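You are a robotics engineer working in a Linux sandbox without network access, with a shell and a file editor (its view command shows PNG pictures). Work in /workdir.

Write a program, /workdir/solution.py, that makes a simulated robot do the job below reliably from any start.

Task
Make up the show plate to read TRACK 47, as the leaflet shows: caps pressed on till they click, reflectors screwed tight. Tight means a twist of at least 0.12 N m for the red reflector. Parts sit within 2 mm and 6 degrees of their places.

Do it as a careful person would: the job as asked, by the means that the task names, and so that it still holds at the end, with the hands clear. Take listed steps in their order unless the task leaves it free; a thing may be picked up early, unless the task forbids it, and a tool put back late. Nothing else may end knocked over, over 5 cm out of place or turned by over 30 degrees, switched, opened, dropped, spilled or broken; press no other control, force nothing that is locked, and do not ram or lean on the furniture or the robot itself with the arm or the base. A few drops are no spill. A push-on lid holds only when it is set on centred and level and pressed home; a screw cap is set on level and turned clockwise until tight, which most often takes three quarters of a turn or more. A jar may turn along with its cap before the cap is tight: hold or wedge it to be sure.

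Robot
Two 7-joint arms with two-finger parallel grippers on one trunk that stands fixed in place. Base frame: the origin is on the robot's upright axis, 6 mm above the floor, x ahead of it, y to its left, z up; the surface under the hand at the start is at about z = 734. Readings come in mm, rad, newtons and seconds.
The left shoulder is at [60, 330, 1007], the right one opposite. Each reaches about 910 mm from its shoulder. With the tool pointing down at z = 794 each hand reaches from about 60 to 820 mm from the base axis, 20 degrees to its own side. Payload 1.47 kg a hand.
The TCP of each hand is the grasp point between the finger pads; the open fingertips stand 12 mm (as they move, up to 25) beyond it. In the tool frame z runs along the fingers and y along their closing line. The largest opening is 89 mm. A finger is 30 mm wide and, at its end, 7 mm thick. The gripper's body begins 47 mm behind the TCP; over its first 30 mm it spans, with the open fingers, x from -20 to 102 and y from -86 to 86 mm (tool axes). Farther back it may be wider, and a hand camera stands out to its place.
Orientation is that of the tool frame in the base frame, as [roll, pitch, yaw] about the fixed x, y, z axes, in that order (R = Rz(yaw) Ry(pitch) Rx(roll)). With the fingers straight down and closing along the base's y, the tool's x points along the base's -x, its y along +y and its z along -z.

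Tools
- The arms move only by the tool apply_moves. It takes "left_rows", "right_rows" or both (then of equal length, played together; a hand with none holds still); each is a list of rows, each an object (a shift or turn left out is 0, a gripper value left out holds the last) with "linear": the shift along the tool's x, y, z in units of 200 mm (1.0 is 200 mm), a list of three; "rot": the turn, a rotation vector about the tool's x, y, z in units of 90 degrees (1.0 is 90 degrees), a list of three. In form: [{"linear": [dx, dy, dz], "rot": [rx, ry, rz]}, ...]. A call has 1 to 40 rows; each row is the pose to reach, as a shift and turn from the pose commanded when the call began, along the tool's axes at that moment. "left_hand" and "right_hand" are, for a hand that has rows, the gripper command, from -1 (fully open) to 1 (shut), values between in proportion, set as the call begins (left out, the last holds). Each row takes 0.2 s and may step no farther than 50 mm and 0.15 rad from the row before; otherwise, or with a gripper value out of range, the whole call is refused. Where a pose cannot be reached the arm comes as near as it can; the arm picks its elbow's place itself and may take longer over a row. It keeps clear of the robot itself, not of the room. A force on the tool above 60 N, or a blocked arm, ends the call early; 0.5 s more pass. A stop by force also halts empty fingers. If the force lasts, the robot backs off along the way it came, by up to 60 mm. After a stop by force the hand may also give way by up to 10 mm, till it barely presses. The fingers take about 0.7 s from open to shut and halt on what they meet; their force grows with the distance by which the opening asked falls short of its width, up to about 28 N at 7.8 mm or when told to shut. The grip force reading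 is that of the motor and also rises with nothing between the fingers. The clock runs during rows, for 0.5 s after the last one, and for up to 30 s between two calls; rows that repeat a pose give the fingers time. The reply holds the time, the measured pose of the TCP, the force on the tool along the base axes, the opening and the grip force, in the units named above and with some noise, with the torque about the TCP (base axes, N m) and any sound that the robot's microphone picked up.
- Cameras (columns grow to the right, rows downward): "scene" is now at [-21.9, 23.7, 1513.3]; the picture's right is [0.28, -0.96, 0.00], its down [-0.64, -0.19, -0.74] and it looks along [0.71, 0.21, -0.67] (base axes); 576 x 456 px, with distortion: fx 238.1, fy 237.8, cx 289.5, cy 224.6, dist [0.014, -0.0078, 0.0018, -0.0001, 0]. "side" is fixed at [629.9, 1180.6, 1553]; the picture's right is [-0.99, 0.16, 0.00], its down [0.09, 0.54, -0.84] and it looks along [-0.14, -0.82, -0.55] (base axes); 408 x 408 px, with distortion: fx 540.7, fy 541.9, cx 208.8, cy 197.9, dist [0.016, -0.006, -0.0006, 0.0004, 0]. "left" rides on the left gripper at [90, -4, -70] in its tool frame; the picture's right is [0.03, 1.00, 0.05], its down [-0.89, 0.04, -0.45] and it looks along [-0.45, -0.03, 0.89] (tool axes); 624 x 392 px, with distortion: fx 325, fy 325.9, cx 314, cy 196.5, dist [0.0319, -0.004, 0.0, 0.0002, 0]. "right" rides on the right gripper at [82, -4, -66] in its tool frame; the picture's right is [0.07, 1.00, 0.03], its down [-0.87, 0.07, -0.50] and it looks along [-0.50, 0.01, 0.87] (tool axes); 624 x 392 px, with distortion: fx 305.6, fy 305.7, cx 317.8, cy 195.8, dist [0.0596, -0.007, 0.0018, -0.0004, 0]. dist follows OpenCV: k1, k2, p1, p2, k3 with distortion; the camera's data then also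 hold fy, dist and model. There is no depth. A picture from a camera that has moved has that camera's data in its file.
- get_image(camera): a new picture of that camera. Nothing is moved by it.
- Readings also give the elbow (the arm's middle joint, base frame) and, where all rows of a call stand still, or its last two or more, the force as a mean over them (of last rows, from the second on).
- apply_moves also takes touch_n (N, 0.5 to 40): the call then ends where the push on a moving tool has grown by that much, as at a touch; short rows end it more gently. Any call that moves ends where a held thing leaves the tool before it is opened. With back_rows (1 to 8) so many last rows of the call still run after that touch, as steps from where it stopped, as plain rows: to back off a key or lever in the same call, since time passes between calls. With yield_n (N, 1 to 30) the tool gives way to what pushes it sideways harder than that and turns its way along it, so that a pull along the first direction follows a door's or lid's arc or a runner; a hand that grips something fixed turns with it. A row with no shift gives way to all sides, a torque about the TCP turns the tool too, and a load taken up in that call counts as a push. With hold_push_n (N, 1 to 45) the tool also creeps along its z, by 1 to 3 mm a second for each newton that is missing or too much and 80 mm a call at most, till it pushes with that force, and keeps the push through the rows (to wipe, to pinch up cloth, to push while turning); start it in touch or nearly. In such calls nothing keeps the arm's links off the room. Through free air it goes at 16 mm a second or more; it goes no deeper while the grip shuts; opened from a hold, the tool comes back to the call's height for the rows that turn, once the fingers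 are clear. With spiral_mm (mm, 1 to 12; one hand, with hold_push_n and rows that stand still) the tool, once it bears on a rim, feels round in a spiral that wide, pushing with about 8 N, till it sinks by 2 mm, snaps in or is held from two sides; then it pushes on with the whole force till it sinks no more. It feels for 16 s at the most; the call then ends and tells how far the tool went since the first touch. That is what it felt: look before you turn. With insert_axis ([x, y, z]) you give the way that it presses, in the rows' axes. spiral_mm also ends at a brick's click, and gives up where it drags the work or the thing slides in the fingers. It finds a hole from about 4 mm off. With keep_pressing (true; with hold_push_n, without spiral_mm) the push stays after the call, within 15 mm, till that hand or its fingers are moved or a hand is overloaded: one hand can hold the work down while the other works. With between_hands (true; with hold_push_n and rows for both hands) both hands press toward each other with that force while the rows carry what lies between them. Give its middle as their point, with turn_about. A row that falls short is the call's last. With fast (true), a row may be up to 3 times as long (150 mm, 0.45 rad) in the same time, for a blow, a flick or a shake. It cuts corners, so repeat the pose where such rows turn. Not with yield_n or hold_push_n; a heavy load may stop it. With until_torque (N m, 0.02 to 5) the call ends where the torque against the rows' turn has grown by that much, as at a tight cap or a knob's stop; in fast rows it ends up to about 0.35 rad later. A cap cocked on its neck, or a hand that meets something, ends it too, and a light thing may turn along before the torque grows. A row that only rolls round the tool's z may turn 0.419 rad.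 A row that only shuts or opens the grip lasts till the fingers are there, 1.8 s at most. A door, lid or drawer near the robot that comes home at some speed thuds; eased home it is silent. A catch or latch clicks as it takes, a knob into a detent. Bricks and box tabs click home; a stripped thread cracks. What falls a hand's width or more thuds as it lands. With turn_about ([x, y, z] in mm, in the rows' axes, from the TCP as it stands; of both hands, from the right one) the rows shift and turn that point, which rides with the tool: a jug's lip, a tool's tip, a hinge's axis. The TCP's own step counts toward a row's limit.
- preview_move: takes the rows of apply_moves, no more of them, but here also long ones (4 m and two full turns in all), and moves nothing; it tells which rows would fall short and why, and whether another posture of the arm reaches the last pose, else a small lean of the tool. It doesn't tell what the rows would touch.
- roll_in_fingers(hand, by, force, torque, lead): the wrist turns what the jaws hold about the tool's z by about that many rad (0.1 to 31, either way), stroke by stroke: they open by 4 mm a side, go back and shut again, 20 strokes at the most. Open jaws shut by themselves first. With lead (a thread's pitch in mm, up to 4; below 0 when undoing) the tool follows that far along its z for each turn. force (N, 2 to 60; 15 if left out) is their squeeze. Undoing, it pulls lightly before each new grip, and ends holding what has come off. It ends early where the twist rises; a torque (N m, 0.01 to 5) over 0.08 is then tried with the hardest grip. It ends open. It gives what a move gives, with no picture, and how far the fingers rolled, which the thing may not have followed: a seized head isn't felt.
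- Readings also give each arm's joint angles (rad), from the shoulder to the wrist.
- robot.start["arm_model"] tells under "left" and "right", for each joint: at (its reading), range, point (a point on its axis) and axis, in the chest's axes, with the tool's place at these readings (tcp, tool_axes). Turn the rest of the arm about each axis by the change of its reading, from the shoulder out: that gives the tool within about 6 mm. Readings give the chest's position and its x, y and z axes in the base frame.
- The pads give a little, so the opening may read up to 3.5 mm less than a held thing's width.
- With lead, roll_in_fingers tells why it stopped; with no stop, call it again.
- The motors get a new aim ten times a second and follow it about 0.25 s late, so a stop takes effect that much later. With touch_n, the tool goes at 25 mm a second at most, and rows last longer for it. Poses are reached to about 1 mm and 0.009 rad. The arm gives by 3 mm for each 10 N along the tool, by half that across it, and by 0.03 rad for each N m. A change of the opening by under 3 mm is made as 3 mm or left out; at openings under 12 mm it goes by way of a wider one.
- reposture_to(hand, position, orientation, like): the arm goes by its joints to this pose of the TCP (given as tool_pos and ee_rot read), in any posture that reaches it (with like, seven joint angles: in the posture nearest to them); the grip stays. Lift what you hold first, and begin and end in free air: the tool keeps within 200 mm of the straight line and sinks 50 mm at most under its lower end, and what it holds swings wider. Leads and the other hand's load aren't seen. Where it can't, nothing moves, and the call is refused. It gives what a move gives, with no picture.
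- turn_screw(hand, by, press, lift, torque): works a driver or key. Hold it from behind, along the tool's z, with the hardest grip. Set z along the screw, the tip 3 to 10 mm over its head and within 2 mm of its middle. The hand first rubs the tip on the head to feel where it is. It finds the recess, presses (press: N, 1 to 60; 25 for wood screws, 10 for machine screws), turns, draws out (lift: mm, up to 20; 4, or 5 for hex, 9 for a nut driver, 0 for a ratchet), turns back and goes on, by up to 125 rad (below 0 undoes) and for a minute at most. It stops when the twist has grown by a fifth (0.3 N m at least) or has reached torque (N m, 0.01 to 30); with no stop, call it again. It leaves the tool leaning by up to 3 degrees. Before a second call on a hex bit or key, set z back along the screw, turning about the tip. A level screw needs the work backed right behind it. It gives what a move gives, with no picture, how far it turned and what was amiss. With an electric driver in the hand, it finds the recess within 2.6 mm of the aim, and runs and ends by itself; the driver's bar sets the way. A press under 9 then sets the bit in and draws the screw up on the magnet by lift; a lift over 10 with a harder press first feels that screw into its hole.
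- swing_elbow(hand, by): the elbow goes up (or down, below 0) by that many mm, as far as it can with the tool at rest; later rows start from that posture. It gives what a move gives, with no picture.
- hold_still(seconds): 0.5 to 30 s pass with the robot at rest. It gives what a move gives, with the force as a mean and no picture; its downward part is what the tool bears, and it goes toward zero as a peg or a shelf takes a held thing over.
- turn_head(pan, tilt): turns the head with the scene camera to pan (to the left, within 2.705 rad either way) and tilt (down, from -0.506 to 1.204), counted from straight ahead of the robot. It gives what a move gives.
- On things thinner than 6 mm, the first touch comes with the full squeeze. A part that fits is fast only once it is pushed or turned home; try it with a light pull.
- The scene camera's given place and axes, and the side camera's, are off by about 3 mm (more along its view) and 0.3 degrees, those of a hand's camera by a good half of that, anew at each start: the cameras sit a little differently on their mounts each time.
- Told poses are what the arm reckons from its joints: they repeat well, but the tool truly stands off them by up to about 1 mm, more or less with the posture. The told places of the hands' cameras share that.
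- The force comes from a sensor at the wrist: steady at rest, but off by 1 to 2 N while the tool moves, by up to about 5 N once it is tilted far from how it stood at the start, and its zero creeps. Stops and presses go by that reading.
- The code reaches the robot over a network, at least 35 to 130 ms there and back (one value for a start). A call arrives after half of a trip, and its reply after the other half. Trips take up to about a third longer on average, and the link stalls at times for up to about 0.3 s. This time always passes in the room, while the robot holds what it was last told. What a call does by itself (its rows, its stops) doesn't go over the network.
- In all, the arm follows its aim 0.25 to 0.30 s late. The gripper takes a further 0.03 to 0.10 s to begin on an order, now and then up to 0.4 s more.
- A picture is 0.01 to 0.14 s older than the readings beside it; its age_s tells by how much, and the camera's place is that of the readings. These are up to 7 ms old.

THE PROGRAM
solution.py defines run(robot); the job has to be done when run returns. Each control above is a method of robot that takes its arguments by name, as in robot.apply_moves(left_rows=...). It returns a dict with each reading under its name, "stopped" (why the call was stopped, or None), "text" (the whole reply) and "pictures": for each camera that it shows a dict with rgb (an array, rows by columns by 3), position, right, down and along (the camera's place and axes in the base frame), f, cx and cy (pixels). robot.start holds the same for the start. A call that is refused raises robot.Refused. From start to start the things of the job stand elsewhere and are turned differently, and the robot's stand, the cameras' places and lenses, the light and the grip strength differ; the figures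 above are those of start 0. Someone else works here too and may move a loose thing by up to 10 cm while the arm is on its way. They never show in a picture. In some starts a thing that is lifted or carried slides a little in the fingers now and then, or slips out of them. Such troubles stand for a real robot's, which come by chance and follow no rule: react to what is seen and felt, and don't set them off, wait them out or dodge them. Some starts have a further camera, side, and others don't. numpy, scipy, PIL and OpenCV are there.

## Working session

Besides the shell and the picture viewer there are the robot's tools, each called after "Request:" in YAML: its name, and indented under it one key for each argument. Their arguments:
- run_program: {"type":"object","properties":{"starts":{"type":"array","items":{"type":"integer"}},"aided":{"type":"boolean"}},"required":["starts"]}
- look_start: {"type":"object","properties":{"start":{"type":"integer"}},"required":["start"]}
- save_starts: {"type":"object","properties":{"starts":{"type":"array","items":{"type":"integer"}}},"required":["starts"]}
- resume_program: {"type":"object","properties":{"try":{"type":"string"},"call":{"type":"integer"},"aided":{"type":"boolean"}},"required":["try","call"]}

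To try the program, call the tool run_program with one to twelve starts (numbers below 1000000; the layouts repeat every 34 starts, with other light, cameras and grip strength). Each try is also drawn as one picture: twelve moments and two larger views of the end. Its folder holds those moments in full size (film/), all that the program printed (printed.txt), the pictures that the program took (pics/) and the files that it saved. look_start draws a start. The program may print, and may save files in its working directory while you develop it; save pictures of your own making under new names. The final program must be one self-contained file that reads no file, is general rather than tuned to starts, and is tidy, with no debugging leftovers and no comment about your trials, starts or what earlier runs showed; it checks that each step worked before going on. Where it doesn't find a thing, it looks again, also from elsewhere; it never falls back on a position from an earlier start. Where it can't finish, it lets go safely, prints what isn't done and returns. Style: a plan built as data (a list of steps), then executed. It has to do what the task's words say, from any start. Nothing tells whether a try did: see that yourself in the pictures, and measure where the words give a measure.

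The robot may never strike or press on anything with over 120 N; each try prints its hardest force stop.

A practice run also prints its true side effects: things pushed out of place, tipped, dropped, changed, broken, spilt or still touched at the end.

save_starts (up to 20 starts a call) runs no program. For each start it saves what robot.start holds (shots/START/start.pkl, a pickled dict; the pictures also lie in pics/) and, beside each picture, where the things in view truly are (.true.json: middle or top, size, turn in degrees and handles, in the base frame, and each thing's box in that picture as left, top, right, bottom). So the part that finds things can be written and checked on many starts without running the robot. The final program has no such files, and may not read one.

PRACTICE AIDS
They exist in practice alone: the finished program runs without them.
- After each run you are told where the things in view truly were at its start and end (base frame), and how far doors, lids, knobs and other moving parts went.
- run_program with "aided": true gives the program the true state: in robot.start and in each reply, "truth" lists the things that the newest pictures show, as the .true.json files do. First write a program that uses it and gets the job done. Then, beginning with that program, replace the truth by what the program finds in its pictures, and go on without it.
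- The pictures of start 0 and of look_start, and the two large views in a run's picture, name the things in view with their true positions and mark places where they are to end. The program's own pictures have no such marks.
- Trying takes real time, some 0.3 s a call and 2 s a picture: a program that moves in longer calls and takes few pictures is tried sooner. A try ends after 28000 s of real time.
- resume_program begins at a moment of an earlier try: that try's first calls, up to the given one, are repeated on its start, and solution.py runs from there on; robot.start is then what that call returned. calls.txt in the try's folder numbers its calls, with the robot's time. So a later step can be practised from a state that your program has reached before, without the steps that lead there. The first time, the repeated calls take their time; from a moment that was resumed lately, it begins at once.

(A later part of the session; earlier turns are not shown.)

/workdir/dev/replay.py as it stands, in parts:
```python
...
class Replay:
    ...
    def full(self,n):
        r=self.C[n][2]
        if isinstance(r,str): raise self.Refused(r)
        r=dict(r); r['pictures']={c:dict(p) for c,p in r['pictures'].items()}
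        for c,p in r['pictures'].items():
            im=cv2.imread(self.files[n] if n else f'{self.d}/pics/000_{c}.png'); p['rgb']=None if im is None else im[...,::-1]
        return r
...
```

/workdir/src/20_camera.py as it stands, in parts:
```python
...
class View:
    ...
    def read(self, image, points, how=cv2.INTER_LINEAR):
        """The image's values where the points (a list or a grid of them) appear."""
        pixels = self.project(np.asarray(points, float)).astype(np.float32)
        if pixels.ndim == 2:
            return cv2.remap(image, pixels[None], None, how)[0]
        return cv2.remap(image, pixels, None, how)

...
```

```bash
cd /workdir && cat src/55_terrain.py src/60_grips.py src/70_bench.py
```

```text
# ---------------------------------------------------------------- room for the hand

LEVELS = np.array([0, 4, 11, 19, 36, 50, 70, 90, 120, 160, 220])
CELL = 3.0


def slab(x_low, x_high, y_low, y_high, z, pitch):
    """Discs (x, y, z, radius) that cover a rectangle and its mirror image in y."""
    xs, ys = (np.linspace(a, b, math.ceil((b - a) / pitch) + 1) for a, b in ((x_low, x_high), (y_low, y_high)))
    return np.unique([(x, side * y, z, pitch / 2) for x in xs for y in ys for side in (1, -1)], axis=0)


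@functools.cache
def hand_outline(opening):
    """Sections through the fingers, their linkage, the camera and the wrist, in the tool's frame."""
    half, tip = opening / 2, fingertip(opening)
    return np.vstack([slab(-15, 15, half, half + 7, tip, 4), slab(-15, 15, half, half + 14, tip - 14, 6),
                      slab(-16, 16, half, half + 28, -12, 10), slab(-22, 22, 0, half + 42, -40, 14),
                      slab(20, 110, 0, 26, -47, 14), slab(20, 110, 0, 26, -90, 14)]
                     + [slab(-45, 45, 0, 60, z, 30) for z in (-90, -150, -210, -270)])


def outline_of(shape, scale, frame=np.eye(4)):
    discs = slab(-shape.half[0] * scale, shape.half[0] * scale, 0, shape.half[1] * scale, 0, 6)
    return np.c_[carry(frame, discs[:, :3]), discs[:, 3]]


class Terrain:
    """How high things may stand on the table: they end below every line of sight to bare table."""

    def __init__(self, views, table, shoulders):
        self.table = table
        self.grid = level_grid(flat((560, 0, table)), (540, 810), CELL)
        self.heights = np.full(self.grid.shape[:2], 999, np.float32)
        for view in views:
            self.carve(view)
        bare = cv2.findNonZero(np.uint8(self.heights == 0))[:, 0]
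        before_table = self.hull(np.vstack([bare, self.cells(shoulders)])) & ~self.hull(bare)
        self.heights[cv2.dilate(cv2.erode(np.uint8(before_table), disc(2)), disc(8)) > 0] = 0
        self.furnish([])

    def cells(self, points):
        index = np.round((np.asarray(points)[..., :2] - self.grid[0, 0, :2]) / (CELL, -CELL))
        return np.int32(np.clip(index, 0, np.array(self.heights.shape[::-1]) - 1))

    def hull(self, cells):
        return cv2.fillConvexPoly(np.zeros(self.heights.shape, np.uint8), cv2.convexHull(cells), 1) > 0

    def carve(self, view):
        bare = bare_table(view, self.table)
        for level in LEVELS[(LEVELS == 0) | (LEVELS > 15)]:
            free = view.read(bare, self.grid + UP * level, cv2.INTER_NEAREST) > 0
            self.heights[free & (self.heights > level)] = level

    def carve_slopes(self, views):
        """Frees the air over printed cards, which lean back from a straight edge of the bare table."""
        outlines = cv2.findContours(np.uint8(self.heights == 0), cv2.RETR_EXTERNAL, cv2.CHAIN_APPROX_NONE)[0]
        columns, rows = cv2.approxPolyDP(max(outlines, key=len), 3, True)[:, 0].T
        corners = self.grid[rows, columns]
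        for start, end in zip(corners, np.roll(corners, 1, axis=0)):
            half = norm(end - start) / 2
            foot = flat((start + end) / 2, math.atan2(*(end - start)[1::-1]))
            slope = slope_behind(views, foot, half) if half > 70 else None
            if slope is not None:
                x, y, _ = np.moveaxis(carry(inverse(foot), self.grid), -1, 0)
                height = (slope[:3, 3] - self.grid) @ slope[:3, 2] / slope[2, 2] + 6
                behind = (np.abs(x) < half + 10) & (y > -10)
                self.heights[behind] = np.minimum(self.heights, np.maximum(height, 10))[behind]

    def footprint(self, box):
        corners = carry(box.frame, list(itertools.product(*zip(box.low, box.high))))
        return self.hull(self.cells(corners)), corners[:, 2].max() - self.table

    def level(self, box):
        """Takes a known thing's trace out of the map."""
        self.heights[self.footprint(box)[0]] = 0

    def furnish(self, boxes):
        """Sets the known things that are in the way, besides all that is unknown."""
        heights = self.heights.copy()
        for mask, top in map(self.footprint, boxes):
            heights[mask] = np.maximum(heights[mask], top)
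        self.room = np.array([cv2.distanceTransform(np.uint8(heights <= level + 0.5), cv2.DIST_L2, 5) * CELL
                              for level in LEVELS])

    def clearance(self, tools, outline):
        """The least level distance from the outline, at any of the tool poses, to what is as high."""
        points = np.array([carry(tool, outline[:, :3]) for tool in tools])
        level = np.searchsorted(LEVELS[1:], points[..., 2] - self.table - outline[:, 3] + 2)
        cells = self.cells(points)
        room = self.room[level, cells[..., 1], cells[..., 0]] - outline[:, 3]
        return float(np.where(points[..., 2] - self.table < 2 * outline[:, 3] - 7, -99, room).min())
# ---------------------------------------------------------------- grips

# hold: the tool's pose in the part's frame; width: the part's between the pads; gap: the opening
# before the fingers shut.
Grip = namedtuple("Grip", "hold width gap")

GRIP_HEIGHT = {"tile": 4.5, "rail": 5.0, "cap": 4.0, "reflector": 8.5}


def sole(tool, opening):
    """The height of the fingertips' lowest corner."""
    return carry(tool, [(x, side * (opening / 2 + 7), fingertip(opening))
                        for x in (-15, 15) for side in (1, -1)])[:, 2].min()


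def make_grip(width, height, yaw, pitch=0.0, roll=0.0, along=0.0):
    """A grip with the fingertips at a height, moved along the part's x from its middle."""
    axes, gap = tool_axes(yaw, pitch, roll), width + (7 if roll and width < 30 else 14)
    corner = math.copysign(max(0.0, 15 - 5.3 / math.tan(2 * abs(pitch) + 1e-6)), pitch)
    hold = pose((along, 0, 0) - axes @ (corner, 0, fingertip(width) - 2), axes)
    return Grip(shifted(hold, UP * (height - min(sole(hold, width), sole(hold, gap)))), width, gap)


def seating_grips(shape, scale):
    """The upright grips with which a part can be put in its place on the plate."""
    height = GRIP_HEIGHT[shape.kind] * scale
    if shape.kind == "tile":
        middle = POCKETS[shape.name[-1]] * scale
        past_pin = middle - math.copysign(PIN_X * scale, middle)
        along = math.copysign(max(0.0, 20 - abs(past_pin)), past_pin)
        return [make_grip(TILE_BODY * scale, height, yaw, along=along) for yaw in (0, math.pi)]
    yaws = (0, math.pi) if shape.period else np.arange(24) * 15 * DEG
    return [make_grip(2 * shape.half[1] * scale, height, yaw) for yaw in yaws]


def fetching_grips(shape, scale):
    """All grips, leaning ones too, that will do to move a part to a handier place."""
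    if shape.kind == "tile":
        ways = [(width, yaw + flip, 0) for width, yaw in ((TILE_BODY, 0), (2 * shape.half[0], 90 * DEG))
                for flip in (0, math.pi)]
    elif shape.kind == "rail":
        ways = [(2 * shape.half[1], yaw, along) for yaw in (0, math.pi) for along in (0, -45, 45, -88, 88)]
    else:
        ways = [(2 * shape.half[1], yaw, 0) for yaw in np.arange(24) * 15 * DEG]
    rolls = np.array([0, -6, 6, -11, 11, -16, 16] if shape.period else [0]) * DEG
    height = 5.0 if shape is REFLECTOR else 1.2
    return [make_grip(width * scale, height, yaw, pitch * DEG, roll, along * scale)
            for width, yaw, along in ways for pitch in range(-48, 49, 8) for roll in rolls
            if abs(roll) * (width + 14) < 10]
# ---------------------------------------------------------------- getting about the table

CARRY_HEIGHT = 42.0


class Thing:
    """A part of the kit, and where it was last seen."""

    def __init__(self, shape, frame):
        self.shape, self.pose, self.seated = shape, frame, False


class Bench:
    """The arms, what they know about the table, and how they move over it."""

    def __init__(self, robot):
        self.robot = robot
        self.arms = [Arm(robot, side) for side in ("left", "right")]
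        self.plates, self.scale = {}, 1.0
        self.things, self.terrain = [], None

    @property
    def plate(self):
        return self.plates[self.arms[0]]

    def furnish(self, without=None):
        """Tells the terrain about the plate and the parts."""
        def block(x, y, half_x, half_y, top):
            return Box(self.plate, self.scale * np.array([x - half_x, y - half_y, 0]),
                       self.scale * np.array([x + half_x, y + half_y, top]))

        self.terrain.furnish(
            [block(0, 0, *JIG_HALF, 3.4), block(0, 0, PLATE_HALF[0] + 7, PLATE_HALF[1] + 7, LEDGE)]
            + [block(x, y, 2.5, 2.5, PIN_TOP) for x in (-PIN_X, PIN_X) for y in (-PIN_Y, PIN_Y)]
            + [block(x, 0, 7, 7, STUD_TOP) for x in (-STUD_X, STUD_X)]
            + [box_of(thing.shape, thing.pose, self.scale) for thing in self.things if thing is not without])

    def route(self, arm, goal, outline):
        """Tool poses that lead to the goal within the arm's reach and clear of things; else None."""
        need = min(8, *(self.terrain.clearance([end], outline) - 3 for end in (arm.aim, goal)))
        pulls = ((0, 0), (70, 0), (0, 70), (70, 70), (170, 0), (0, 170), (170, 170))
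        for pull, lift, long_way in itertools.product(pulls, (0, 40, 120), (False, True)):
            first, last = (shifted(end, (-back, 0, lift)) for end, back in zip((arm.aim, goal), pull))
            poses = between(arm.aim, first, 25) + between(first, last, 25, long_way) + between(last, goal, 25)
            if (all(arm.joints_for(tool, slack=True) is not None for tool in poses[1:])
                    and self.terrain.clearance(poses, outline) >= need):
                return poses
        return None

    def travel(self, arm, goal, opening=None, load=None):
        """Takes the hand to the goal; load is the outline of what it holds."""
        outline = [hand_outline(width) for width in (arm.opening, opening) if width is not None]
        poses = self.route(arm, goal, np.vstack(outline + ([] if load is None else [load])))
        if poses is None:
            raise Trouble(f"the {arm.side} hand finds no free way")
        arm.cruise(poses, opening)

    def widen_home(self, arm):
        """Swings the arm's resting place outward, as far as there is ample room."""
        for degrees in range(45, 0, -5):
            about_shoulder = flat(arm.shoulder, -arm.sign * degrees * DEG) @ pose(-arm.shoulder)
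            if self.terrain.clearance([about_shoulder @ arm.home], hand_outline(WIDEST)) > 120:
                arm.home = about_shoulder @ arm.home
                return

    def park(self, arm):
        if not arm.parked:
            self.furnish()
            self.travel(arm, arm.home)

    def give_way_to(self, arm):
        for other in self.arms:
            if other is not arm:
                self.park(other)

    def viewpoint(self, arm, place, height, turn):
        """A free tool pose at the height from which the camera has the place in view; else None."""
        bearing = arm.bearing(place)
        axes, inward = tool_axes(bearing + math.pi + turn), spin(UP * bearing) @ (-1, 0, 0)
        tool = pose(place + UP * height - axes[:, 0] * (arm.mount[0, 3] - 0.3 * (height + 70)), axes)
        for pull in range(0, 260, 15):
            goal = shifted(tool, inward * pull)
            if arm.joints_for(goal) is not None and self.terrain.clearance([goal], hand_outline(WIDEST)) > 12:
                return goal
        return None

    def overview(self, arm, turn):
        """Pictures of the arm's half of the table, from well above all that stands on it."""
        views = []
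        for x, out, yaw, pitch in ((480, 240, 25, 0), (470, 70, 90, -17), (660, 70, 90, -17), (650, 120, 5, 0),
                                   (690, 300, 25, -5), (690, 300, 90, -5), (470, 190, 160, 0), (470, 300, 90, 0)):
            goal = pose((x, -arm.sign * out, arm.home[2, 3]), tool_axes(-arm.sign * (yaw + turn) * DEG, pitch * DEG))
            arm.cruise(between(arm.aim, goal, 40))
            views.append(arm.look())
        return views

    def touch_table(self, arm, goal):
        """Lowers the fingertips to what lies under the goal; tells its height."""
        arm.feel(shifted(goal, UP * (self.terrain.table - sole(goal, arm.opening))), 5, 8)
        return sole(arm.tool, arm.opening)

    def calibrate(self, arm, views):
        """Measures the plate and the camera's seat in the arm's own reckoning; adds to its views."""
        self.give_way_to(arm)
        for turn, height in ((2.3, 150), (1.55, 70), (0.5, 150), (-0.4, 70), (-1.55, 70), (-2.3, 150)):
            goal = self.viewpoint(arm, self.plate[:3, 3], height, arm.sign * turn)
            if goal is not None:
                self.travel(arm, goal)
                views.append(arm.look())
        places = [carry(self.plate, (x, y, CARRY_HEIGHT + 25)) for y in range(-80, -260, -20) for x in (0, -40, 40)]
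        goals = [pose(place, tool_axes(-arm.sign * 90 * DEG)) for place in places]
        goal = max(goals, key=lambda tool: min(15, self.terrain.clearance(
            [shifted(tool, -UP * CARRY_HEIGHT)], hand_outline(20))))
        self.travel(arm, goal, 20)
        table = self.touch_table(arm, goal)
        arm.move(goal)
        guess = shifted(self.plate, UP * (table - self.plate[2, 3]))
        found = max((fit(views, PLATE, guess @ flat((0, 0, 0), turn), self.scale, (5, 5, 0), (0.002, 0.002, 0.02),
                         (9, 7, 5, 3, 2, 1.5, 1.5), stretch=0.02, calibrate=True) for turn in (0, math.pi)),
                    key=lambda result: result.share)
        if found.share < 0.35:
            raise Trouble(f"the {arm.side} camera can't make out the plate")
        self.plates[arm], arm.camera_offset = found.pose, found.offset
        for view in views:
            view.correct(found.offset)
        return found.scale

    def map_table(self, views):
        self.terrain = Terrain(views, self.plate[2, 3], [arm.shoulder for arm in self.arms])
        self.terrain.level(box_of(PLATE, self.plate, self.scale, 8))
        for thing in self.things:
            self.terrain.level(box_of(thing.shape, thing.pose, self.scale, 12))
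        self.furnish()

    def survey(self):
        """Finds the plate, the parts and the free room between them."""
        for arm in self.arms:
            arm.reposture(arm.home)
        views = {arm: [] for arm in self.arms}
        for turn in (0, 40):
            for arm in self.arms:
                views[arm] += self.overview(arm, turn)
            found = find_plate(sum(views.values(), []), TABLE_NEAR)
            if found:
                break
        else:
            raise Trouble("the back plate is nowhere to be seen")
        self.plates, self.scale = dict.fromkeys(self.arms, found.pose), found.scale
        self.map_table(sum(views.values(), []))
        for arm in self.arms:
            self.widen_home(arm)
        self.scale = float(np.mean([self.calibrate(arm, views[arm]) for arm in self.arms[::-1]]))
        views = sum(views.values(), [])
        self.things = [Thing(shape, frame) for shape, frame in find_parts(views, self.plate[2, 3], self.scale)]
        self.map_table(views)
        self.terrain.carve_slopes(views)
```

```bash
cd /workdir && cat src/75_job.py; cat dev/build.sh dev/dbg.py dev/state.py dev/main_x.py dev/replay.py dev/L dev/V dev/env.py dev/summ.py
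```

```text
# ---------------------------------------------------------------- handling the parts

# target: where the thing is to go; final: whether that is its seat or only a handier place.
Errand = namedtuple("Errand", "thing arm grip target final")

ENTRY = {"tile": FLOOR + 10.2, "rail": PIN_TOP, "cap": PIN_TOP, "reflector": STUD_TOP}


class Moved(Trouble):
    """The thing isn't where it was last seen."""


class Job(Bench):
    """Fetches the parts and puts them on the plate."""

    def seat_pose(self, arm, seat):
        return self.plates[arm] @ pose(np.multiply(seat, self.scale))

    def hover(self, frame, grip):
        """The tool pose from which a part at the frame is approached, and at which it is carried."""
        tool = frame @ grip.hold
        return backed(tool, max(15, self.terrain.table + CARRY_HEIGHT - frame[2, 3]) / -tool[2, 2])

    def room_for(self, arm, frame, grip):
        """The hand's clearance with a part at the frame, or None if the arm can't get there."""
        tools = [frame @ grip.hold]
        if arm.joints_for(tools[0]) is None:
            return None
        tools.append(self.hover(frame, grip))
        if arm.joints_for(tools[1]) is None or any(apart(tools[0], other.home) < 220
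                                                   for other in self.arms if other is not arm):
            return None
        return min(self.terrain.clearance(tools, hand_outline(opening)) for opening in (grip.width, grip.gap))

    def direct_errands(self, thing, frame, seat):
        """The ways, each with its merit, to take a thing from the frame straight to the seat."""
        shape = thing.shape
        for arm, grip in itertools.product(self.arms, seating_grips(shape, self.scale)):
            room = self.room_for(arm, frame, grip)
            if room is not None and room > 2:
                first = arm.joints_for(frame @ grip.hold)
                for turn in np.arange(0, 6.2, shape.period or 45 * DEG):
                    target = self.seat_pose(arm, seat) @ flat((0, 0, 0), turn)
                    if self.room_for(arm, target, grip) is not None:
                        last = arm.joints_for(target @ grip.hold)
                        yield (min(room, 15) - abs(last[6] - first[6]) - abs(last[6]) + 3 * min(last[3], 1.4)
                               + 2 * (not arm.parked)), Errand(thing, arm, grip, target, True)

    def fetching_errand(self, things, seat):
        """The best way to move one of the things to where it can be taken to the seat."""
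        options = []
        for thing, arm, grip in itertools.product(things, self.arms, fetching_grips(things[0].shape, self.scale)):
            room = self.room_for(arm, thing.pose, grip)
            if room is not None and room > 0:
                _, pitch, roll = angles_of(grip.hold)
                merit = -40 / (room + 2) - 6 * abs(pitch) - 30 * abs(roll) - 0.02 * abs(grip.hold[0, 3])
                options.append((merit, thing, arm, grip))
        places = sorted(itertools.product(range(-240, 241, 30), range(-95, -280, -30)), key=norm)
        for _, thing, arm, grip in sorted(options, key=lambda option: -option[0])[:20]:
            self.furnish(thing)
            for place, turn in itertools.product(places, (0, 2, 1, 3)):
                target = self.seat_pose(arm, (*place, 0)) @ flat((0, 0, 0), turn * 90 * DEG)
                if (self.terrain.clearance([target], outline_of(thing.shape, self.scale)) > 22
                        and (self.room_for(arm, target, grip) or 0) > 10
                        and all(any(self.direct_errands(thing, shifted(target, (x, 0, 0)), seat)) for x in (0, 15))):
                    return Errand(thing, arm, grip, target, False)
        raise Trouble(f"neither hand can get at the {things[0].shape.name}")

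    def choose(self, shape, seat):
        things = [thing for thing in self.things if thing.shape is shape and not thing.seated]
        options = []
        for thing in things:
            self.furnish(thing)
            options += self.direct_errands(thing, thing.pose, seat)
        if options:
            return max(options, key=lambda option: option[0])[1]
        return self.fetching_errand(things[-1:], seat)

    def notice(self, view, shape, near):
        """Notes the likeliest part of the shape that the view shows and that isn't known yet."""
        new = [sighting for sighting in spot(view, self.terrain.table, self.scale, near[:3, 3], 250)
               if sighting.shape is shape and all(apart(sighting.pose, thing.pose) > 10 for thing in self.things)]
        if new:
            self.things.append(Thing(shape, max(new, key=lambda sighting: sighting.merit).pose))

    def sight(self, arm, thing, rise=1.0):
        """Looks at a thing from close by, and notes exactly where it lies."""
        view = arm.look()
        found = fit([view], thing.shape, thing.pose, self.scale, (2, 2, rise), (0, 0, 0.05 * bool(thing.shape.period)),
                    (7, 5, 3, 2, 1.5))
        if found.share < 0.3:
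            self.things.remove(thing)
            self.notice(view, thing.shape, thing.pose)
            raise Moved(f"the {thing.shape.name} has moved")
        thing.pose = found.pose

    def take(self, errand):
        thing, arm, grip = errand[:3]
        self.give_way_to(arm)
        self.furnish(thing)
        self.travel(arm, self.hover(thing.pose, grip), grip.gap)
        self.sight(arm, thing)
        arm.move(self.hover(thing.pose, grip))
        tool = thing.pose @ grip.hold
        thing.pose[2, 3] = self.touch_table(arm, tool)
        self.sight(arm, thing, 0.1)
        arm.move(thing.pose @ grip.hold)
        arm.set_fingers(grip.width - 10)
        if abs(arm.opening - grip.width + 1.5) > 3:
            raise Trouble(f"the fingers missed the {thing.shape.name}")
        arm.move(self.hover(thing.pose, grip), 10)

    def held_pose(self, view, errand, hold):
        """The tool's pose in the frame of the part that it holds, as the view shows it."""
        closing = np.abs(hold[:3, 1])
        found = fit([view], errand.thing.shape, view.tool @ inverse(hold), self.scale, (1.5, 1.5, 0.5),
                    0.005 + 0.02 * closing, (7, 5, 3, 2, 1.5))
        return inverse(found.pose) @ view.tool

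    def bring(self, errand, seat):
        """Carries the part to just above its seat; tells how it sits in the fingers."""
        thing, arm, grip, target, _ = errand
        load = outline_of(thing.shape, self.scale, inverse(grip.hold))
        self.travel(arm, self.hover(target, grip), load=load)
        hold, on_plate = grip.hold, inverse(self.plates[arm]) @ target
        for rise in (7, 1.5):
            view = arm.look()
            hold = self.held_pose(view, errand, hold)
            covers = [box_of(other.shape, other.pose, self.scale, 1) for other in self.things if other.seated]
            covers.append(box_of(thing.shape, view.tool @ inverse(hold), self.scale, 1))
            found = fit([view], PLATE, self.plates[arm], self.scale, (0.7, 0.7, 0.4), (0, 0, 0.003), (4, 3, 2, 1.5), covers)
            target = found.pose @ on_plate
            arm.move(shifted(target @ hold, UP * ((ENTRY[thing.shape.kind] - seat[2]) * self.scale + rise)), 5, touch_n=3)
        return target, hold

    def set_down(self, errand):
        thing, arm, grip, target, _ = errand
        self.travel(arm, self.hover(target, grip), load=outline_of(thing.shape, self.scale, inverse(grip.hold)))
        hold = self.held_pose(arm.look(), errand, grip.hold)
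        arm.feel(target @ grip.hold, 6, 4)
        arm.move(shifted(arm.aim, UP * 1.7), rest=0)
        arm.set_fingers(grip.gap)
        arm.move(self.hover(target, grip), 10)
        thing.pose = target

    def insert(self, arm, goal, limit):
        """Lowers a held part till it is less than limit above the goal, feeling about if it catches."""
        nudge = np.zeros(3)
        for attempt in range(9):
            if arm.feel(shifted(goal, nudge), 30, 3) < limit:
                return True
            miss = (arm.tool - goal)[:3, 3] * (1, 1, 0)
            nudge = spin(UP * 2.4 * attempt) @ (0.2 * attempt, 0, 0) - 0.5 * (miss - nudge)
            arm.move(shifted(arm.aim, UP * 4), rest=0)
            arm.move(shifted(goal, nudge + UP * (arm.aim - goal)[2, 3]), rest=0)
        return False

    def fetch(self, shape, seat):
        while True:
            errand = self.choose(shape, seat)
            try:
                self.take(errand)
            except Moved:
                continue
            if errand.final:
                return errand
            self.set_down(errand)

    def mount(self, shape, seat):
        errand = self.fetch(shape, seat)
        thing, arm, grip = errand[:3]
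        target, hold = self.bring(errand, seat)
        self.insert(arm, target @ hold, 2.2 if shape.kind == "tile" else 4)
        log("  SEAT", shape.name, P6(inverse(target) @ arm.tool @ inverse(hold)))
        self.held_pose(arm.look(), errand, hold)
        arm.move(shifted(arm.aim, UP * 1.7), rest=0)
        arm.set_fingers(grip.width + 5)
        arm.move(self.hover(target, grip), 10)
        thing.pose, thing.seated = target, True
        arm.look()
        return errand, target
#!/bin/bash
# build.sh [main file]: solution.py from the sources, with another run() appended if given
cd /workdir
python3 - "$@" <<'P'
import glob,sys
open('solution.py','w').write('\n\n\n'.join(open(f).read().strip('\n') for f in sorted(glob.glob('src/*.py'))+sys.argv[1:])+'\n')
P
python3 -m py_compile solution.py && wc -l solution.py
import pickle as _pk, traceback as _tb
np.set_printoptions(precision=2, suppress=True, linewidth=200)
_LOG = open('log.txt', 'w')
def log(*a):
    print(*a, file=_LOG, flush=True)
def P6(T):
    return f"{np.round(T[:3,3],2)} {np.round(Rotation.from_matrix(T[:3,:3]).as_euler('xyz')/DEG,1)}"
class Rec:
    def __init__(self, robot):
        self.r = robot; self.Refused = robot.Refused; self.start = robot.start
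        self.calls = [('start', {}, self.strip(robot.start))]
    def strip(self, rep):
        rep = dict(rep); rep['pictures'] = {c: {k: v for k, v in p.items() if k != 'rgb'} for c, p in rep.get('pictures', {}).items()}
        return rep
    def __getattr__(self, name):
        def call(**k):
            try:
                rep = getattr(self.r, name)(**k)
            except self.Refused as e:
                self.calls.append((name, k, str(e))); log('  REFUSED', name, e); raise
            self.calls.append((name, k, self.strip(rep)))
            n = len(self.calls) - 1
            if name == 'get_image':
                log(f'   #{n} pic')
            else:
                s = k.get('hand') or ('left' if 'left_rows' in k else 'right')
                odd = [l for l in rep['text'].split('\n') if not l.startswith(('time_s', 'left_', 'right_', 'chest', 'head', 'left joints allow', 'right joints allow'))]
                o = {a: (round(b, 2) if isinstance(b, float) else b) for a, b in k.items() if 'rows' not in a and a not in ('position', 'orientation', 'like', 'hand')}
                if s + '_tool_pos' in rep:
                    log(f"   #{n} {rep['time_s']} {name[:5]} {s[0]} {len(k.get(s+'_rows',[]))} {o or ''} {rep[s+'_tool_pos']} F{rep[s+'_force']} Tz{rep[s+'_ft_torque'][2]} w{rep[s+'_grip_width']} q3={rep[s+'_joint angles'][2]}", ' | '.join(odd).replace('the force on the tool changed by as much as was asked','touch').replace("; the commanded pose now lies on the row's line, as far along as the tool got",'').replace('stopped in row','row').replace(' (left hand)','').replace(' (right hand)',''))
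            return rep
        return call
_fit = fit
def fit(views, shape, guess, *a, **k):
    r = _fit(views, shape, guess, *a, **k)
    who = _tb.extract_stack(limit=2)[0].name
    if who not in ('spot', 'find_plate'):
        log(f"  fit[{who}] {shape.name} share {r.share:.2f}/{r.count} d {P6(inverse(guess) @ r.pose)} at {np.round(r.pose[:3,3],1)} s{r.scale:.4f}", np.round(r.offset*[1,1,1,1e3,1e3,1e3],1) if k.get('calibrate') else '')
    return r
_run = run
def run(robot):
    rec = Rec(robot)
    try:
        _run(rec)
    finally:
        _pk.dump(rec.calls, open('calls.pkl', 'wb'))
import pickle
SH={s.name:s for s in [*TILES.values(),RAIL,CAP,REFLECTOR]}
def save_state(b,name='state.pkl'):
    pickle.dump(dict(plates=[b.plates[a] for a in b.arms],off=[a.camera_offset for a in b.arms],homes=[a.home for a in b.arms],scale=b.scale,things=[(t.shape.name,t.pose,t.seated) for t in b.things],h=b.terrain.heights),open(name,'wb'))
def load_state(b,name):
    d=pickle.load(open(name,'rb')); b.scale=d['scale']
    for a,p,o,h in zip(b.arms,d['plates'],d['off'],d['homes']): b.plates[a]=p; a.camera_offset=o; a.home=h
    for n,p,*r in d['things']:
        b.things.append(Thing(SH[n],p)); b.things[-1].seated=bool(r and r[0])
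    t=b.terrain=Terrain.__new__(Terrain); t.table=b.plate[2,3]; t.grid=level_grid(flat((560,0,t.table)),(540,810),CELL); t.heights=d['h']; b.furnish()
def run(robot):
    b=Job(robot); load_state(b,'/workdir/runs/017_start1/state.pkl')
    seat=(STUD_X,0,BOSS)
    e=b.fetch(REFLECTOR,seat); target,hold=b.bring(e,seat); a=e.arm
    log(a.feel(target@hold,30,5)); a.look()
    log(a.reading('joint angles'))
    for k in range(3):
        a.reply=robot.roll_in_fingers(hand=a.side,by=(3,3,20)[k],force=28,torque=0.18,lead=1.0)
        a.aim=a.tool
        log(P6(inverse(target@hold)@a.tool),a.reading('joint angles')); a.look()
    a.move(shifted(a.aim,UP*25)); a.look()
from env import *
class End(BaseException): pass
class Replay:
    class Refused(Exception): pass
    def __init__(self,d,first=0):
        self.d=d; self.C=pickle.load(open(d+'/calls.pkl','rb')); self.n=0; fs=sorted((f for f in glob.glob(d+'/pics/*.png') if '/000_' not in f),key=lambda f:int(f.split('/')[-1].split('_')[0])); self.files=dict(zip([i for i,c in enumerate(self.C) if c[0]=='get_image'],fs)); self.start=self.full(0)
    def full(self,n):
        r=self.C[n][2]
        if isinstance(r,str): raise self.Refused(r)
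        r=dict(r); r['pictures']={c:dict(p) for c,p in r['pictures'].items()}
        for c,p in r['pictures'].items():
            im=cv2.imread(self.files[n] if n else f'{self.d}/pics/000_{c}.png'); p['rgb']=None if im is None else im[...,::-1]
        return r
    def __getattr__(self,name):
        def call(**k):
            self.n+=1
            if self.n>=len(self.C) or self.C[self.n][0]!=name: raise End(f'{self.n} {name}')
            return self.full(self.n)
        return call
exec(open('dev/state.py').read())
def hmap(h):
    im=cv2.applyColorMap(np.uint8(np.clip(h,0,255)),cv2.COLORMAP_JET); im[h==0]=0; return np.rot90(im)
#!/bin/bash
# L run [from-pattern]: condensed log
sed -n "/${2:-.}/,\$p" /workdir/runs/$1*/log.txt | grep -v ' pic' | sed 's/q3=[-0-9.]*//; s/apply//; s/ s[01]\.[0-9]* $//' | cut -c1-${W:-200}
#!/usr/bin/env python3
# V run first last [crop]: montage of pictures by log call number
import sys; sys.path.insert(0,'/workdir/dev')
from replay import *
R=Replay(glob.glob(f'runs/{sys.argv[1]}*')[0]); a,b=int(sys.argv[2]),int(sys.argv[3]); crop=len(sys.argv)>4
ims=[]
for n,f in R.files.items():
    if a<=n<=b:
        im=cv2.imread(f)[::-1,::-1]; im=np.uint8(255*(im/255.)**0.75); im=np.ascontiguousarray(im[0:280,160:470] if crop else im)
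        cv2.putText(im,str(n),(4,im.shape[0]-6),0,0.6,(0,255,255),2); ims.append(im)
cv2.imwrite('dev/m1.png',mont(ims,min(len(ims),5 if crop else 3),1.0 if crop else 0.7))
import glob,pickle,sys,time,os,json
sys.path.insert(0,'/workdir/dev'); os.chdir('/workdir')
for f in sorted(glob.glob('/workdir/src/*.py')): exec(compile(open(f).read(),f,'exec'))
from mont import mont
from summ import truth
np.set_printoptions(precision=2,suppress=True,linewidth=170)
def table_of(s): return np.mean([t['foot_top_z'][0] for k,t in truth(s).items() if 'plate' not in k[0]])
def mosaic(V,z,res=1.0):
    X,Y=np.meshgrid(np.arange(1100,200,-res),np.arange(750,-750,-res),indexing='ij'); P=np.stack([X,Y,np.full_like(X,z,dtype=float)],-1)
    out=np.zeros(P.shape,np.uint8); best=np.full(X.shape,1e9)
    for v in V:
        d=np.linalg.norm(P-v.eye-[40,0,0],axis=-1); m=v.shows(P)&(d<best); out[m]=v.read(v.rgb,P)[m][:,::-1]; best[m]=d[m]
    return out
import json,glob,pickle
def truth(s):
    T={}
    for f in glob.glob(f'shots/{s}/pics/*.true.json'):
        d=json.load(open(f))
        for k in d:
            if k not in('time_s','things'): print('extra',k,d[k])
        for t in d['things']:
            T[(t['name'],tuple(t.get('centre',t.get('top',[]))))]=t
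    return T
if __name__=='__main__':
  names={}
  for s in range(34):
    T=truth(s)
    for k,t in T.items(): names.setdefault(k[0],[]).append((s,t))
  for n,l in names.items():
    import numpy as np
    c=np.array([t['centre'] for s,t in l]); sz=np.array([t['size'] for s,t in l])
    print(n,len(l),c.min(0),c.max(0),sz.min(0),sz.max(0),set(t['tilt'] for s,t in l), set(k for s,t in l for k in t))
  for s,t in names['show plate back']: print(s,t)
```

```bash
cd /workdir && ls runs/017_start1 runs/017_start1/pics | head -80; ls runs/018_start1/pics; cat runs/018_start1/log.txt | cut -c1-260; cat dev/mont.py
```

```text
runs/017_start1:
calls.pkl
calls.txt
film
film.png
log.txt
pics
printed.txt
solution.py
state.pkl

runs/017_start1/pics:
123_left.json
123_left.png
124_right.json
124_right.png
127_left.json
127_left.png
133_left.json
133_left.png
141_left.json
141_left.png
143_left.json
143_left.png
157_left.json
157_left.png
161_left.json
161_left.png
164_left.json
164_left.png
170_left.json
170_left.png
180_left.json
180_left.png
182_left.json
182_left.png
187_left.json
187_left.png
191_left.json
191_left.png
194_left.json
194_left.png
200_left.json
200_left.png
207_left.json
207_left.png
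210_left.json
210_left.png
214_left.json
214_left.png
218_left.json
218_left.png
222_left.json
222_left.png
227_left.json
227_left.png
234_left.json
234_left.png
236_left.json
236_left.png
266_left.json
266_left.png
270_left.json
270_left.png
273_left.json
273_left.png
279_left.json
279_left.png
286_left.json
286_left.png
296_left.json
296_left.png
301_left.json
301_left.png
308_left.json
308_left.png
310_left.json
310_left.png
318_left.json
318_left.png
514_right.json
514_right.png
515_left.json
515_left.png
517_right.json
517_right.png
523_right.json
523_right.png
528_right.json
528_right.png
530_right.json
530_right.png
534_right.json
534_right.png
536_right.json
536_right.png
539_right.json
539_right.png
542_right.json
542_right.png
544_right.json
544_right.png
   #1 pic
   #2 663.6 apply r 9 {'right_hand': 0.14} [580.9, -225.6, 805.0] F[-0.8, 0.0, -1.4] Tz-0.01 w38.4 q3=-0.496 
   #3 pic
  fit[sight] reflector share 0.50/60 d [0.63 0.5  1.49] [0. 0. 0.] at [ 580.8 -225.   731.4] s0.9997 
   #4 664.9 apply r 2  [581.9, -225.3, 804.9] F[-0.8, 0.2, -1.0] Tz-0.01 w38.4 q3=-0.494 
   #5 667.5 apply r 10 {'touch_n': 3} [581.4, -224.6, 758.6] F[-0.4, -0.2, -1.2] Tz-0.01 w38.4 q3=-0.438 
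   #6 669.6 apply r 14 {'touch_n': 2.5} [582.1, -224.8, 754.6] F[-0.5, 0.2, -0.9] Tz-0.01 w38.4 q3=-0.433 row 7: touch
   #7 670.6 apply r 2  [582.1, -224.9, 754.6] F[-2.4, -0.3, 3.2] Tz0.01 w38.7 q3=-0.431 
   #8 pic
  fit[sight] reflector share 0.58/60 d [ 0.64 -0.03  0.  ] [0. 0. 0.] at [ 581.4 -225.   730.9] s0.9997 
   #9 671.9 apply r 2  [581.7, -224.8, 763.6] F[-0.5, -0.2, -1.4] Tz-0.02 w38.4 q3=-0.442 
   #10 673.7 apply r 3 {'right_hand': 0.68} [581.7, -224.9, 763.6] F[-0.4, -0.3, -1.5] Tz-0.01 w24.0 q3=-0.442 
   #11 675.6 apply r 6  [582.6, -224.9, 805.5] F[-0.6, 0.1, -1.4] Tz-0.01 w24.0 q3=-0.476 
   #12 677.6 apply r 7  [585.3, -109.5, 805.0] F[-0.5, -0.2, -1.1] Tz-0.01 w24.0 q3=-0.407 
   #13 pic
  fit[held_pose] reflector share 0.53/51 d [-0.44 -0.13  0.12] [-0.1  0.   0. ] at [ 584.5 -109.7  771.8] s0.9997 
  fit[bring] plate share 0.68/136 d [-0.26  0.    0.03] [0.  0.  0.1] at [584.5  10.3 730.8] s0.9997 
   #14 679.6 apply r 5 {'touch_n': 3} [585.8, -109.9, 790.1] F[-0.6, -0.1, -1.0] Tz-0.01 w24.0 q3=-0.394 
   #15 pic
  fit[held_pose] reflector share 0.65/52 d [-0.65  0.    0.46] [-0.2  2.4 -0. ] at [ 584.4 -110.2  757.9] s0.9997 
  fit[bring] plate share 0.54/96 d [-0.2  -0.05  0.15] [0.  0.  0.1] at [584.4  10.2 730.9] s0.9997 
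   #16 681.1 apply r 3 {'touch_n': 3} [585.0, -109.9, 784.3] F[-0.9, 0.7, -1.0] Tz-0.01 w24.0 q3=-0.424 
   #17 682.7 apply r 13 {'touch_n': 2.5} [585.5, -109.6, 782.4] F[-0.1, 0.3, 0.4] Tz-0.01 w24.0 q3=-0.419 row 5: touch
   #18 683.8 apply r 2  [585.5, -109.6, 782.4] F[-1.7, -0.4, 3.0] Tz0.0 w24.0 q3=-0.419 
4.2641677529827575
   #19 pic
[ 0.78  0.6  -0.42  1.85  0.33  0.73 -0.09]
   #20 692.2 roll_ r 0 {'by': 3, 'force': 28, 'torque': 0.18, 'lead': 1.0} [582.7, -109.1, 780.0] F[-0.8, -0.2, -1.2] Tz-0.01 w36.0 q3=-0.747 fingers rolled: 3.002 | strokes: 2
[-1.86 -1.33 -1.95] [  0.1   0.2 171.7] [ 1.06  0.71 -0.75  1.83  0.64  0.81  2.73]
   #21 pic
   #22 715.9 roll_ r 0 {'by': 3, 'force': 28, 'torque': 0.18, 'lead': 1.0} [584.2, -109.9, 780.7] F[-0.3, -0.3, -1.0] Tz-0.01 w36.0 q3=-0.667 fingers rolled: 3.002 | strokes: 3
[-0.6  -0.16 -2.59] [  0.   -0.3 164. ] [ 0.99  0.68 -0.67  1.84  0.56  0.77  2.63]
   #23 pic
   #24 778.1 roll_ r 0 {'by': 20, 'force': 28, 'torque': 0.18, 'lead': 1.0} [584.8, -108.8, 781.2] F[-1.0, -0.4, -0.8] Tz-0.01 w36.0 q3=-0.63 fingers rolled: 16.057 | strokes: 6
[ 0.29 -1.06 -3.06] [  -0.1   -0.1 -175.5] [ 0.96  0.66 -0.63  1.84  0.53  0.77  3.01]
   #25 pic
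   #26 779.4 apply r 2  [584.4, -109.1, 806.0] F[-0.8, -0.7, -0.8] Tz-0.01 w36.0 q3=-0.661 
   #27 pic
import sys,cv2,numpy as np
def mont(ims,cols,scale=1.0):
    ims=[cv2.resize(i,None,fx=scale,fy=scale,interpolation=cv2.INTER_CUBIC if scale>1 else cv2.INTER_AREA) for i in ims]
    h=max(i.shape[0] for i in ims); w=max(i.shape[1] for i in ims)
    rows=(len(ims)+cols-1)//cols
    out=np.zeros((rows*h,cols*w,3),np.uint8)
    for k,i in enumerate(ims):
        if i.ndim==2: i=cv2.cvtColor(i,cv2.COLOR_GRAY2BGR)
        out[k//cols*h:k//cols*h+i.shape[0],k%cols*w:k%cols*w+i.shape[1]]=i
    return out
if __name__=='__main__':
    out,cols,scale=sys.argv[1],int(sys.argv[2]),float(sys.argv[3])
    cv2.imwrite(out,mont([cv2.imread(f) for f in sys.argv[4:]],cols,scale))
```

View /workdir/start0/pics/000_scene.png

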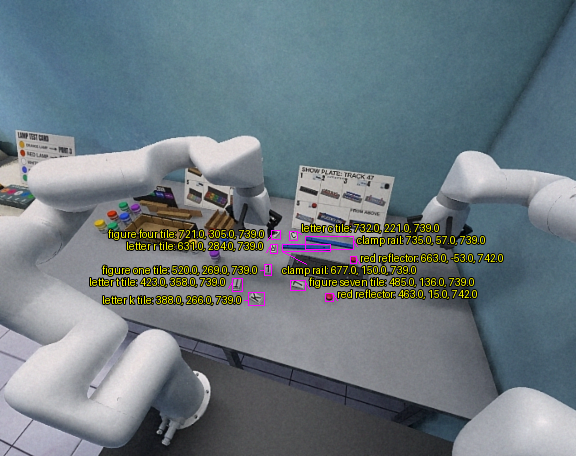

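```bash
cd /workdir && cat runs/018_start1/pics/*.json 2>/dev/null | head -c 600; ls runs/018_start1 runs/018_start1/pics pics | head -60; head -5 runs/018_start1/calls.txt; tail -5 runs/018_start1/calls.txt; tail -42 runs/017_start1/log.txt | cut -c1-220; cat runs/017_start1/pics/544_right.json
```

```text
{"position": [631.1, -28.7, 866.3], "right": [0.4633, -0.8862, 0.0021], "down": [-0.7851, -0.4093, 0.4647], "along": [-0.411, -0.217, -0.8855], "f": 353.6, "cx": 311.0, "cy": 200.0, "fy": 353.5, "dist": [0.0396, -0.0037, 0.0013, 0.003, 0], "model": "radial", "age_s": 0.073}{"position": [477.3, 215.2, 1077.5], "right": [-0.9991, 0.0167, 0.0405], "down": [0.0334, 0.8898, 0.4552], "along": [-0.0284, 0.4561, -0.8894], "f": 318.9, "cx": 302.8, "cy": 187.9, "fy": 318.7, "dist": [0.0433, -0.0089, -0.0002, 0.0006, 0], "model": "radial", "age_s": 0.068}{"position": [666.5, -206.8, 870.1], "right": [0.2pics:

runs/018_start1:
calls.pkl
calls.txt
film
film.png
log.txt
pics
printed.txt
solution.py

runs/018_start1/pics:
514_right.json
514_right.png
515_left.json
515_left.png
517_right.json
517_right.png
523_right.json
523_right.png
528_right.json
528_right.png
530_right.json
530_right.png
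534_right.json
534_right.png
536_right.json
536_right.png
539_right.json
539_right.png
542_right.json
542_right.png
544_right.json
544_right.png
1 2.5 s reposture_to
2 4.7 s reposture_to
3 7.1 s apply_moves
4 8.2 s apply_moves
5 8.3 s get_image
487 716.1 s get_image
488 778.1 s roll_in_fingers
489 778.2 s get_image
490 779.4 s apply_moves
491 779.5 s get_image
   #341 pic
  fit[held_pose] cap share 0.41/37 d [ 0.76 -1.32 -0.04] [-0. -0.  0.] at [555.1 -68.4 752.1] s0.9997 
   #342 632.0 apply r 2  [553.6, -68.5, 781.5] F[-0.8, 0.1, -0.2] Tz-0.01 w13.6 q3=-0.375 
   #343 633.5 apply r 3 {'right_hand': 0.36} [553.6, -68.4, 781.6] F[-0.8, 0.3, -0.9] Tz-0.01 w28.5 q3=-0.375 
   #344 634.8 apply r 3  [553.1, -68.5, 800.6] F[-0.6, 0.2, -1.0] Tz-0.01 w28.5 q3=-0.387 
   #345 pic
   #346 636.6 apply r 3 {'right_hand': 1.0} [553.1, -68.4, 800.6] F[-0.6, 0.2, -1.0] Tz-0.01 w0.0 q3=-0.386 
   #347 637.5 apply r 1 {'touch_n': 3} [552.9, -68.1, 798.6] F[-0.4, 0.0, -0.9] Tz-0.01 w0.0 q3=-0.384 
   #348 640.8 apply r 14 {'touch_n': 2.5} [552.9, -68.0, 788.9] F[-0.6, -0.1, -0.4] Tz0.0 w0.0 q3=-0.375 row 13: touch
   #349 641.8 apply r 2  [553.0, -67.9, 788.8] F[-2.1, -0.8, 2.7] Tz-0.01 w0.0 q3=-0.375 
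0.11693138569387429
   #350 642.9 apply r 2  [553.0, -67.9, 788.7] F[-3.2, -1.4, 4.9] Tz-0.01 w0.0 q3=-0.375 
33.835801454563466
   #351 644.0 apply r 2  [553.0, -67.8, 788.6] F[-4.3, -1.8, 6.7] Tz-0.01 w0.0 q3=-0.375 
33.73580145456344
   #352 645.1 apply r 2  [553.1, -67.7, 788.5] F[-6.1, -2.8, 10.4] Tz-0.01 w0.0 q3=-0.374 
33.622022969631644
   #353 646.1 apply r 2  [553.2, -67.7, 788.4] F[-7.0, -3.2, 12.3] Tz-0.01 w0.0 q3=-0.374 
33.52202296963162
   #354 647.2 apply r 2  [553.2, -67.5, 788.3] F[-8.7, -4.0, 16.0] Tz-0.01 w0.0 q3=-0.374 
33.4220229696316
   #355 648.3 apply r 2  [553.4, -67.5, 788.1] F[-9.6, -4.5, 17.6] Tz-0.01 w0.0 q3=-0.372 
33.22202296963167
   #356 649.4 apply r 2  [553.7, -67.5, 788.0] F[-10.3, -4.9, 19.4] Tz-0.01 w0.0 q3=-0.372 
33.09207126715853
   #357 650.5 apply r 2  [553.7, -67.5, 787.8] F[-10.0, -4.2, 21.9] Tz-0.01 w0.0 q3=-0.372 
32.892071267158485
   #358 651.5 apply r 2  [553.1, -67.5, 787.2] F[-12.2, -5.6, 23.4] Tz-0.02 w0.0 q3=-0.372 heard: snap
32.32202296963169
   #359 652.6 apply r 2  [553.1, -67.6, 787.1] F[-14.3, -5.6, 26.7] Tz-0.02 w0.0 q3=-0.37 
32.215169931881405
   #360 653.7 apply r 2  [553.2, -67.5, 787.1] F[-15.9, -7.2, 28.9] Tz-0.02 w0.0 q3=-0.37 
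32.19207126715855
   #361 654.8 apply r 2  [553.2, -67.6, 787.1] F[-17.3, -6.9, 32.3] Tz-0.02 w0.0 q3=-0.368 
32.20834103975369
   #362 655.8 apply r 2  [553.2, -67.5, 787.0] F[-18.7, -8.5, 34.7] Tz-0.01 w0.0 q3=-0.37 
32.07838936464441
   #363 656.9 apply r 2  [553.2, -67.6, 787.0] F[-20.0, -8.4, 37.9] Tz-0.02 w0.0 q3=-0.368 
32.10153630007733
   #364 658.6 apply r 5  [552.9, -68.0, 801.5] F[-0.8, 0.0, -0.9] Tz-0.01 w0.0 q3=-0.375 
   #365 660.3 apply r 3 {'right_hand': -0.13} [553.0, -68.0, 801.4] F[-0.9, 0.0, -1.0] Tz-0.01 w49.6 q3=-0.375 
   #366 piccat: runs/017_start1/pics/544_right.json: No such file or directory
```

```bash
cd /workdir && df -h . | tail -1; ls runs/017_start1/pics/*.png | wc -l; grep -c ' pic' runs/017_start1/log.txt; du -sh runs
python3 - <<'P'
s=open('dev/replay.py').read()
old=s[s.index("        self.d=d;"):s.index("    def full")]
new='''        self.d=d; self.C=pickle.load(open(d+'/calls.pkl','rb')); self.n=0
        key=lambda p:(tuple(np.round(p['position'],1)),tuple(np.round(p['right'],4)),round(p.get('age_s',0),3))
        self.by={key(json.load(open(f[:-4]+'.json'))):f for f in glob.glob(d+'/pics/*.png') if os.path.exists(f[:-4]+'.json')}; self.key=key
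        self.files={i:self.by.get(key(list(c[2]['pictures'].values())[0])) for i,c in enumerate(self.C) if c[0]=='get_image'}
        self.start=self.full(0)
'''
s=s.replace(old,new).replace("cv2.imread(self.files[n] if n else f'{self.d}/pics/000_{c}.png')","cv2.imread(self.by.get(self.key(p),''))")
open('dev/replay.py','w').write(s)
P
grep -n 'cap' runs/017_start1/log.txt | cut -c1-200; dev/V 017 320 366 c 2>&1 | tail -3
```

```text
/dev/vda        252G  2.3G   79G   3% /
70
70
573M	runs
401:== cap
407:  fit[sight] cap share 0.51/70 d [-1.41 -0.3  -1.06] [0. 0. 0.] at [ 696.2 -105.8  728.6] s0.9997 
413:  fit[sight] cap share 0.37/70 d [ 1.44  0.42 -0.01] [0. 0. 0.] at [ 697.6 -105.3  730.9] s0.9997 
419:  fit[held_pose] cap share 0.41/39 d [ 0.48  1.27 -0.22] [ 0. -0. -0.] at [553.1 -67.3 772.2] s0.9997 
423:  fit[held_pose] cap share 0.46/39 d [ 0.17 -0.01 -0.11] [0.1 0.  0. ] at [552.7 -67.5 765.8] s0.9997 
443:  fit[held_pose] cap share 0.41/37 d [ 0.76 -1.32 -0.04] [-0. -0.  0.] at [555.1 -68.4 752.1] s0.9997 
```

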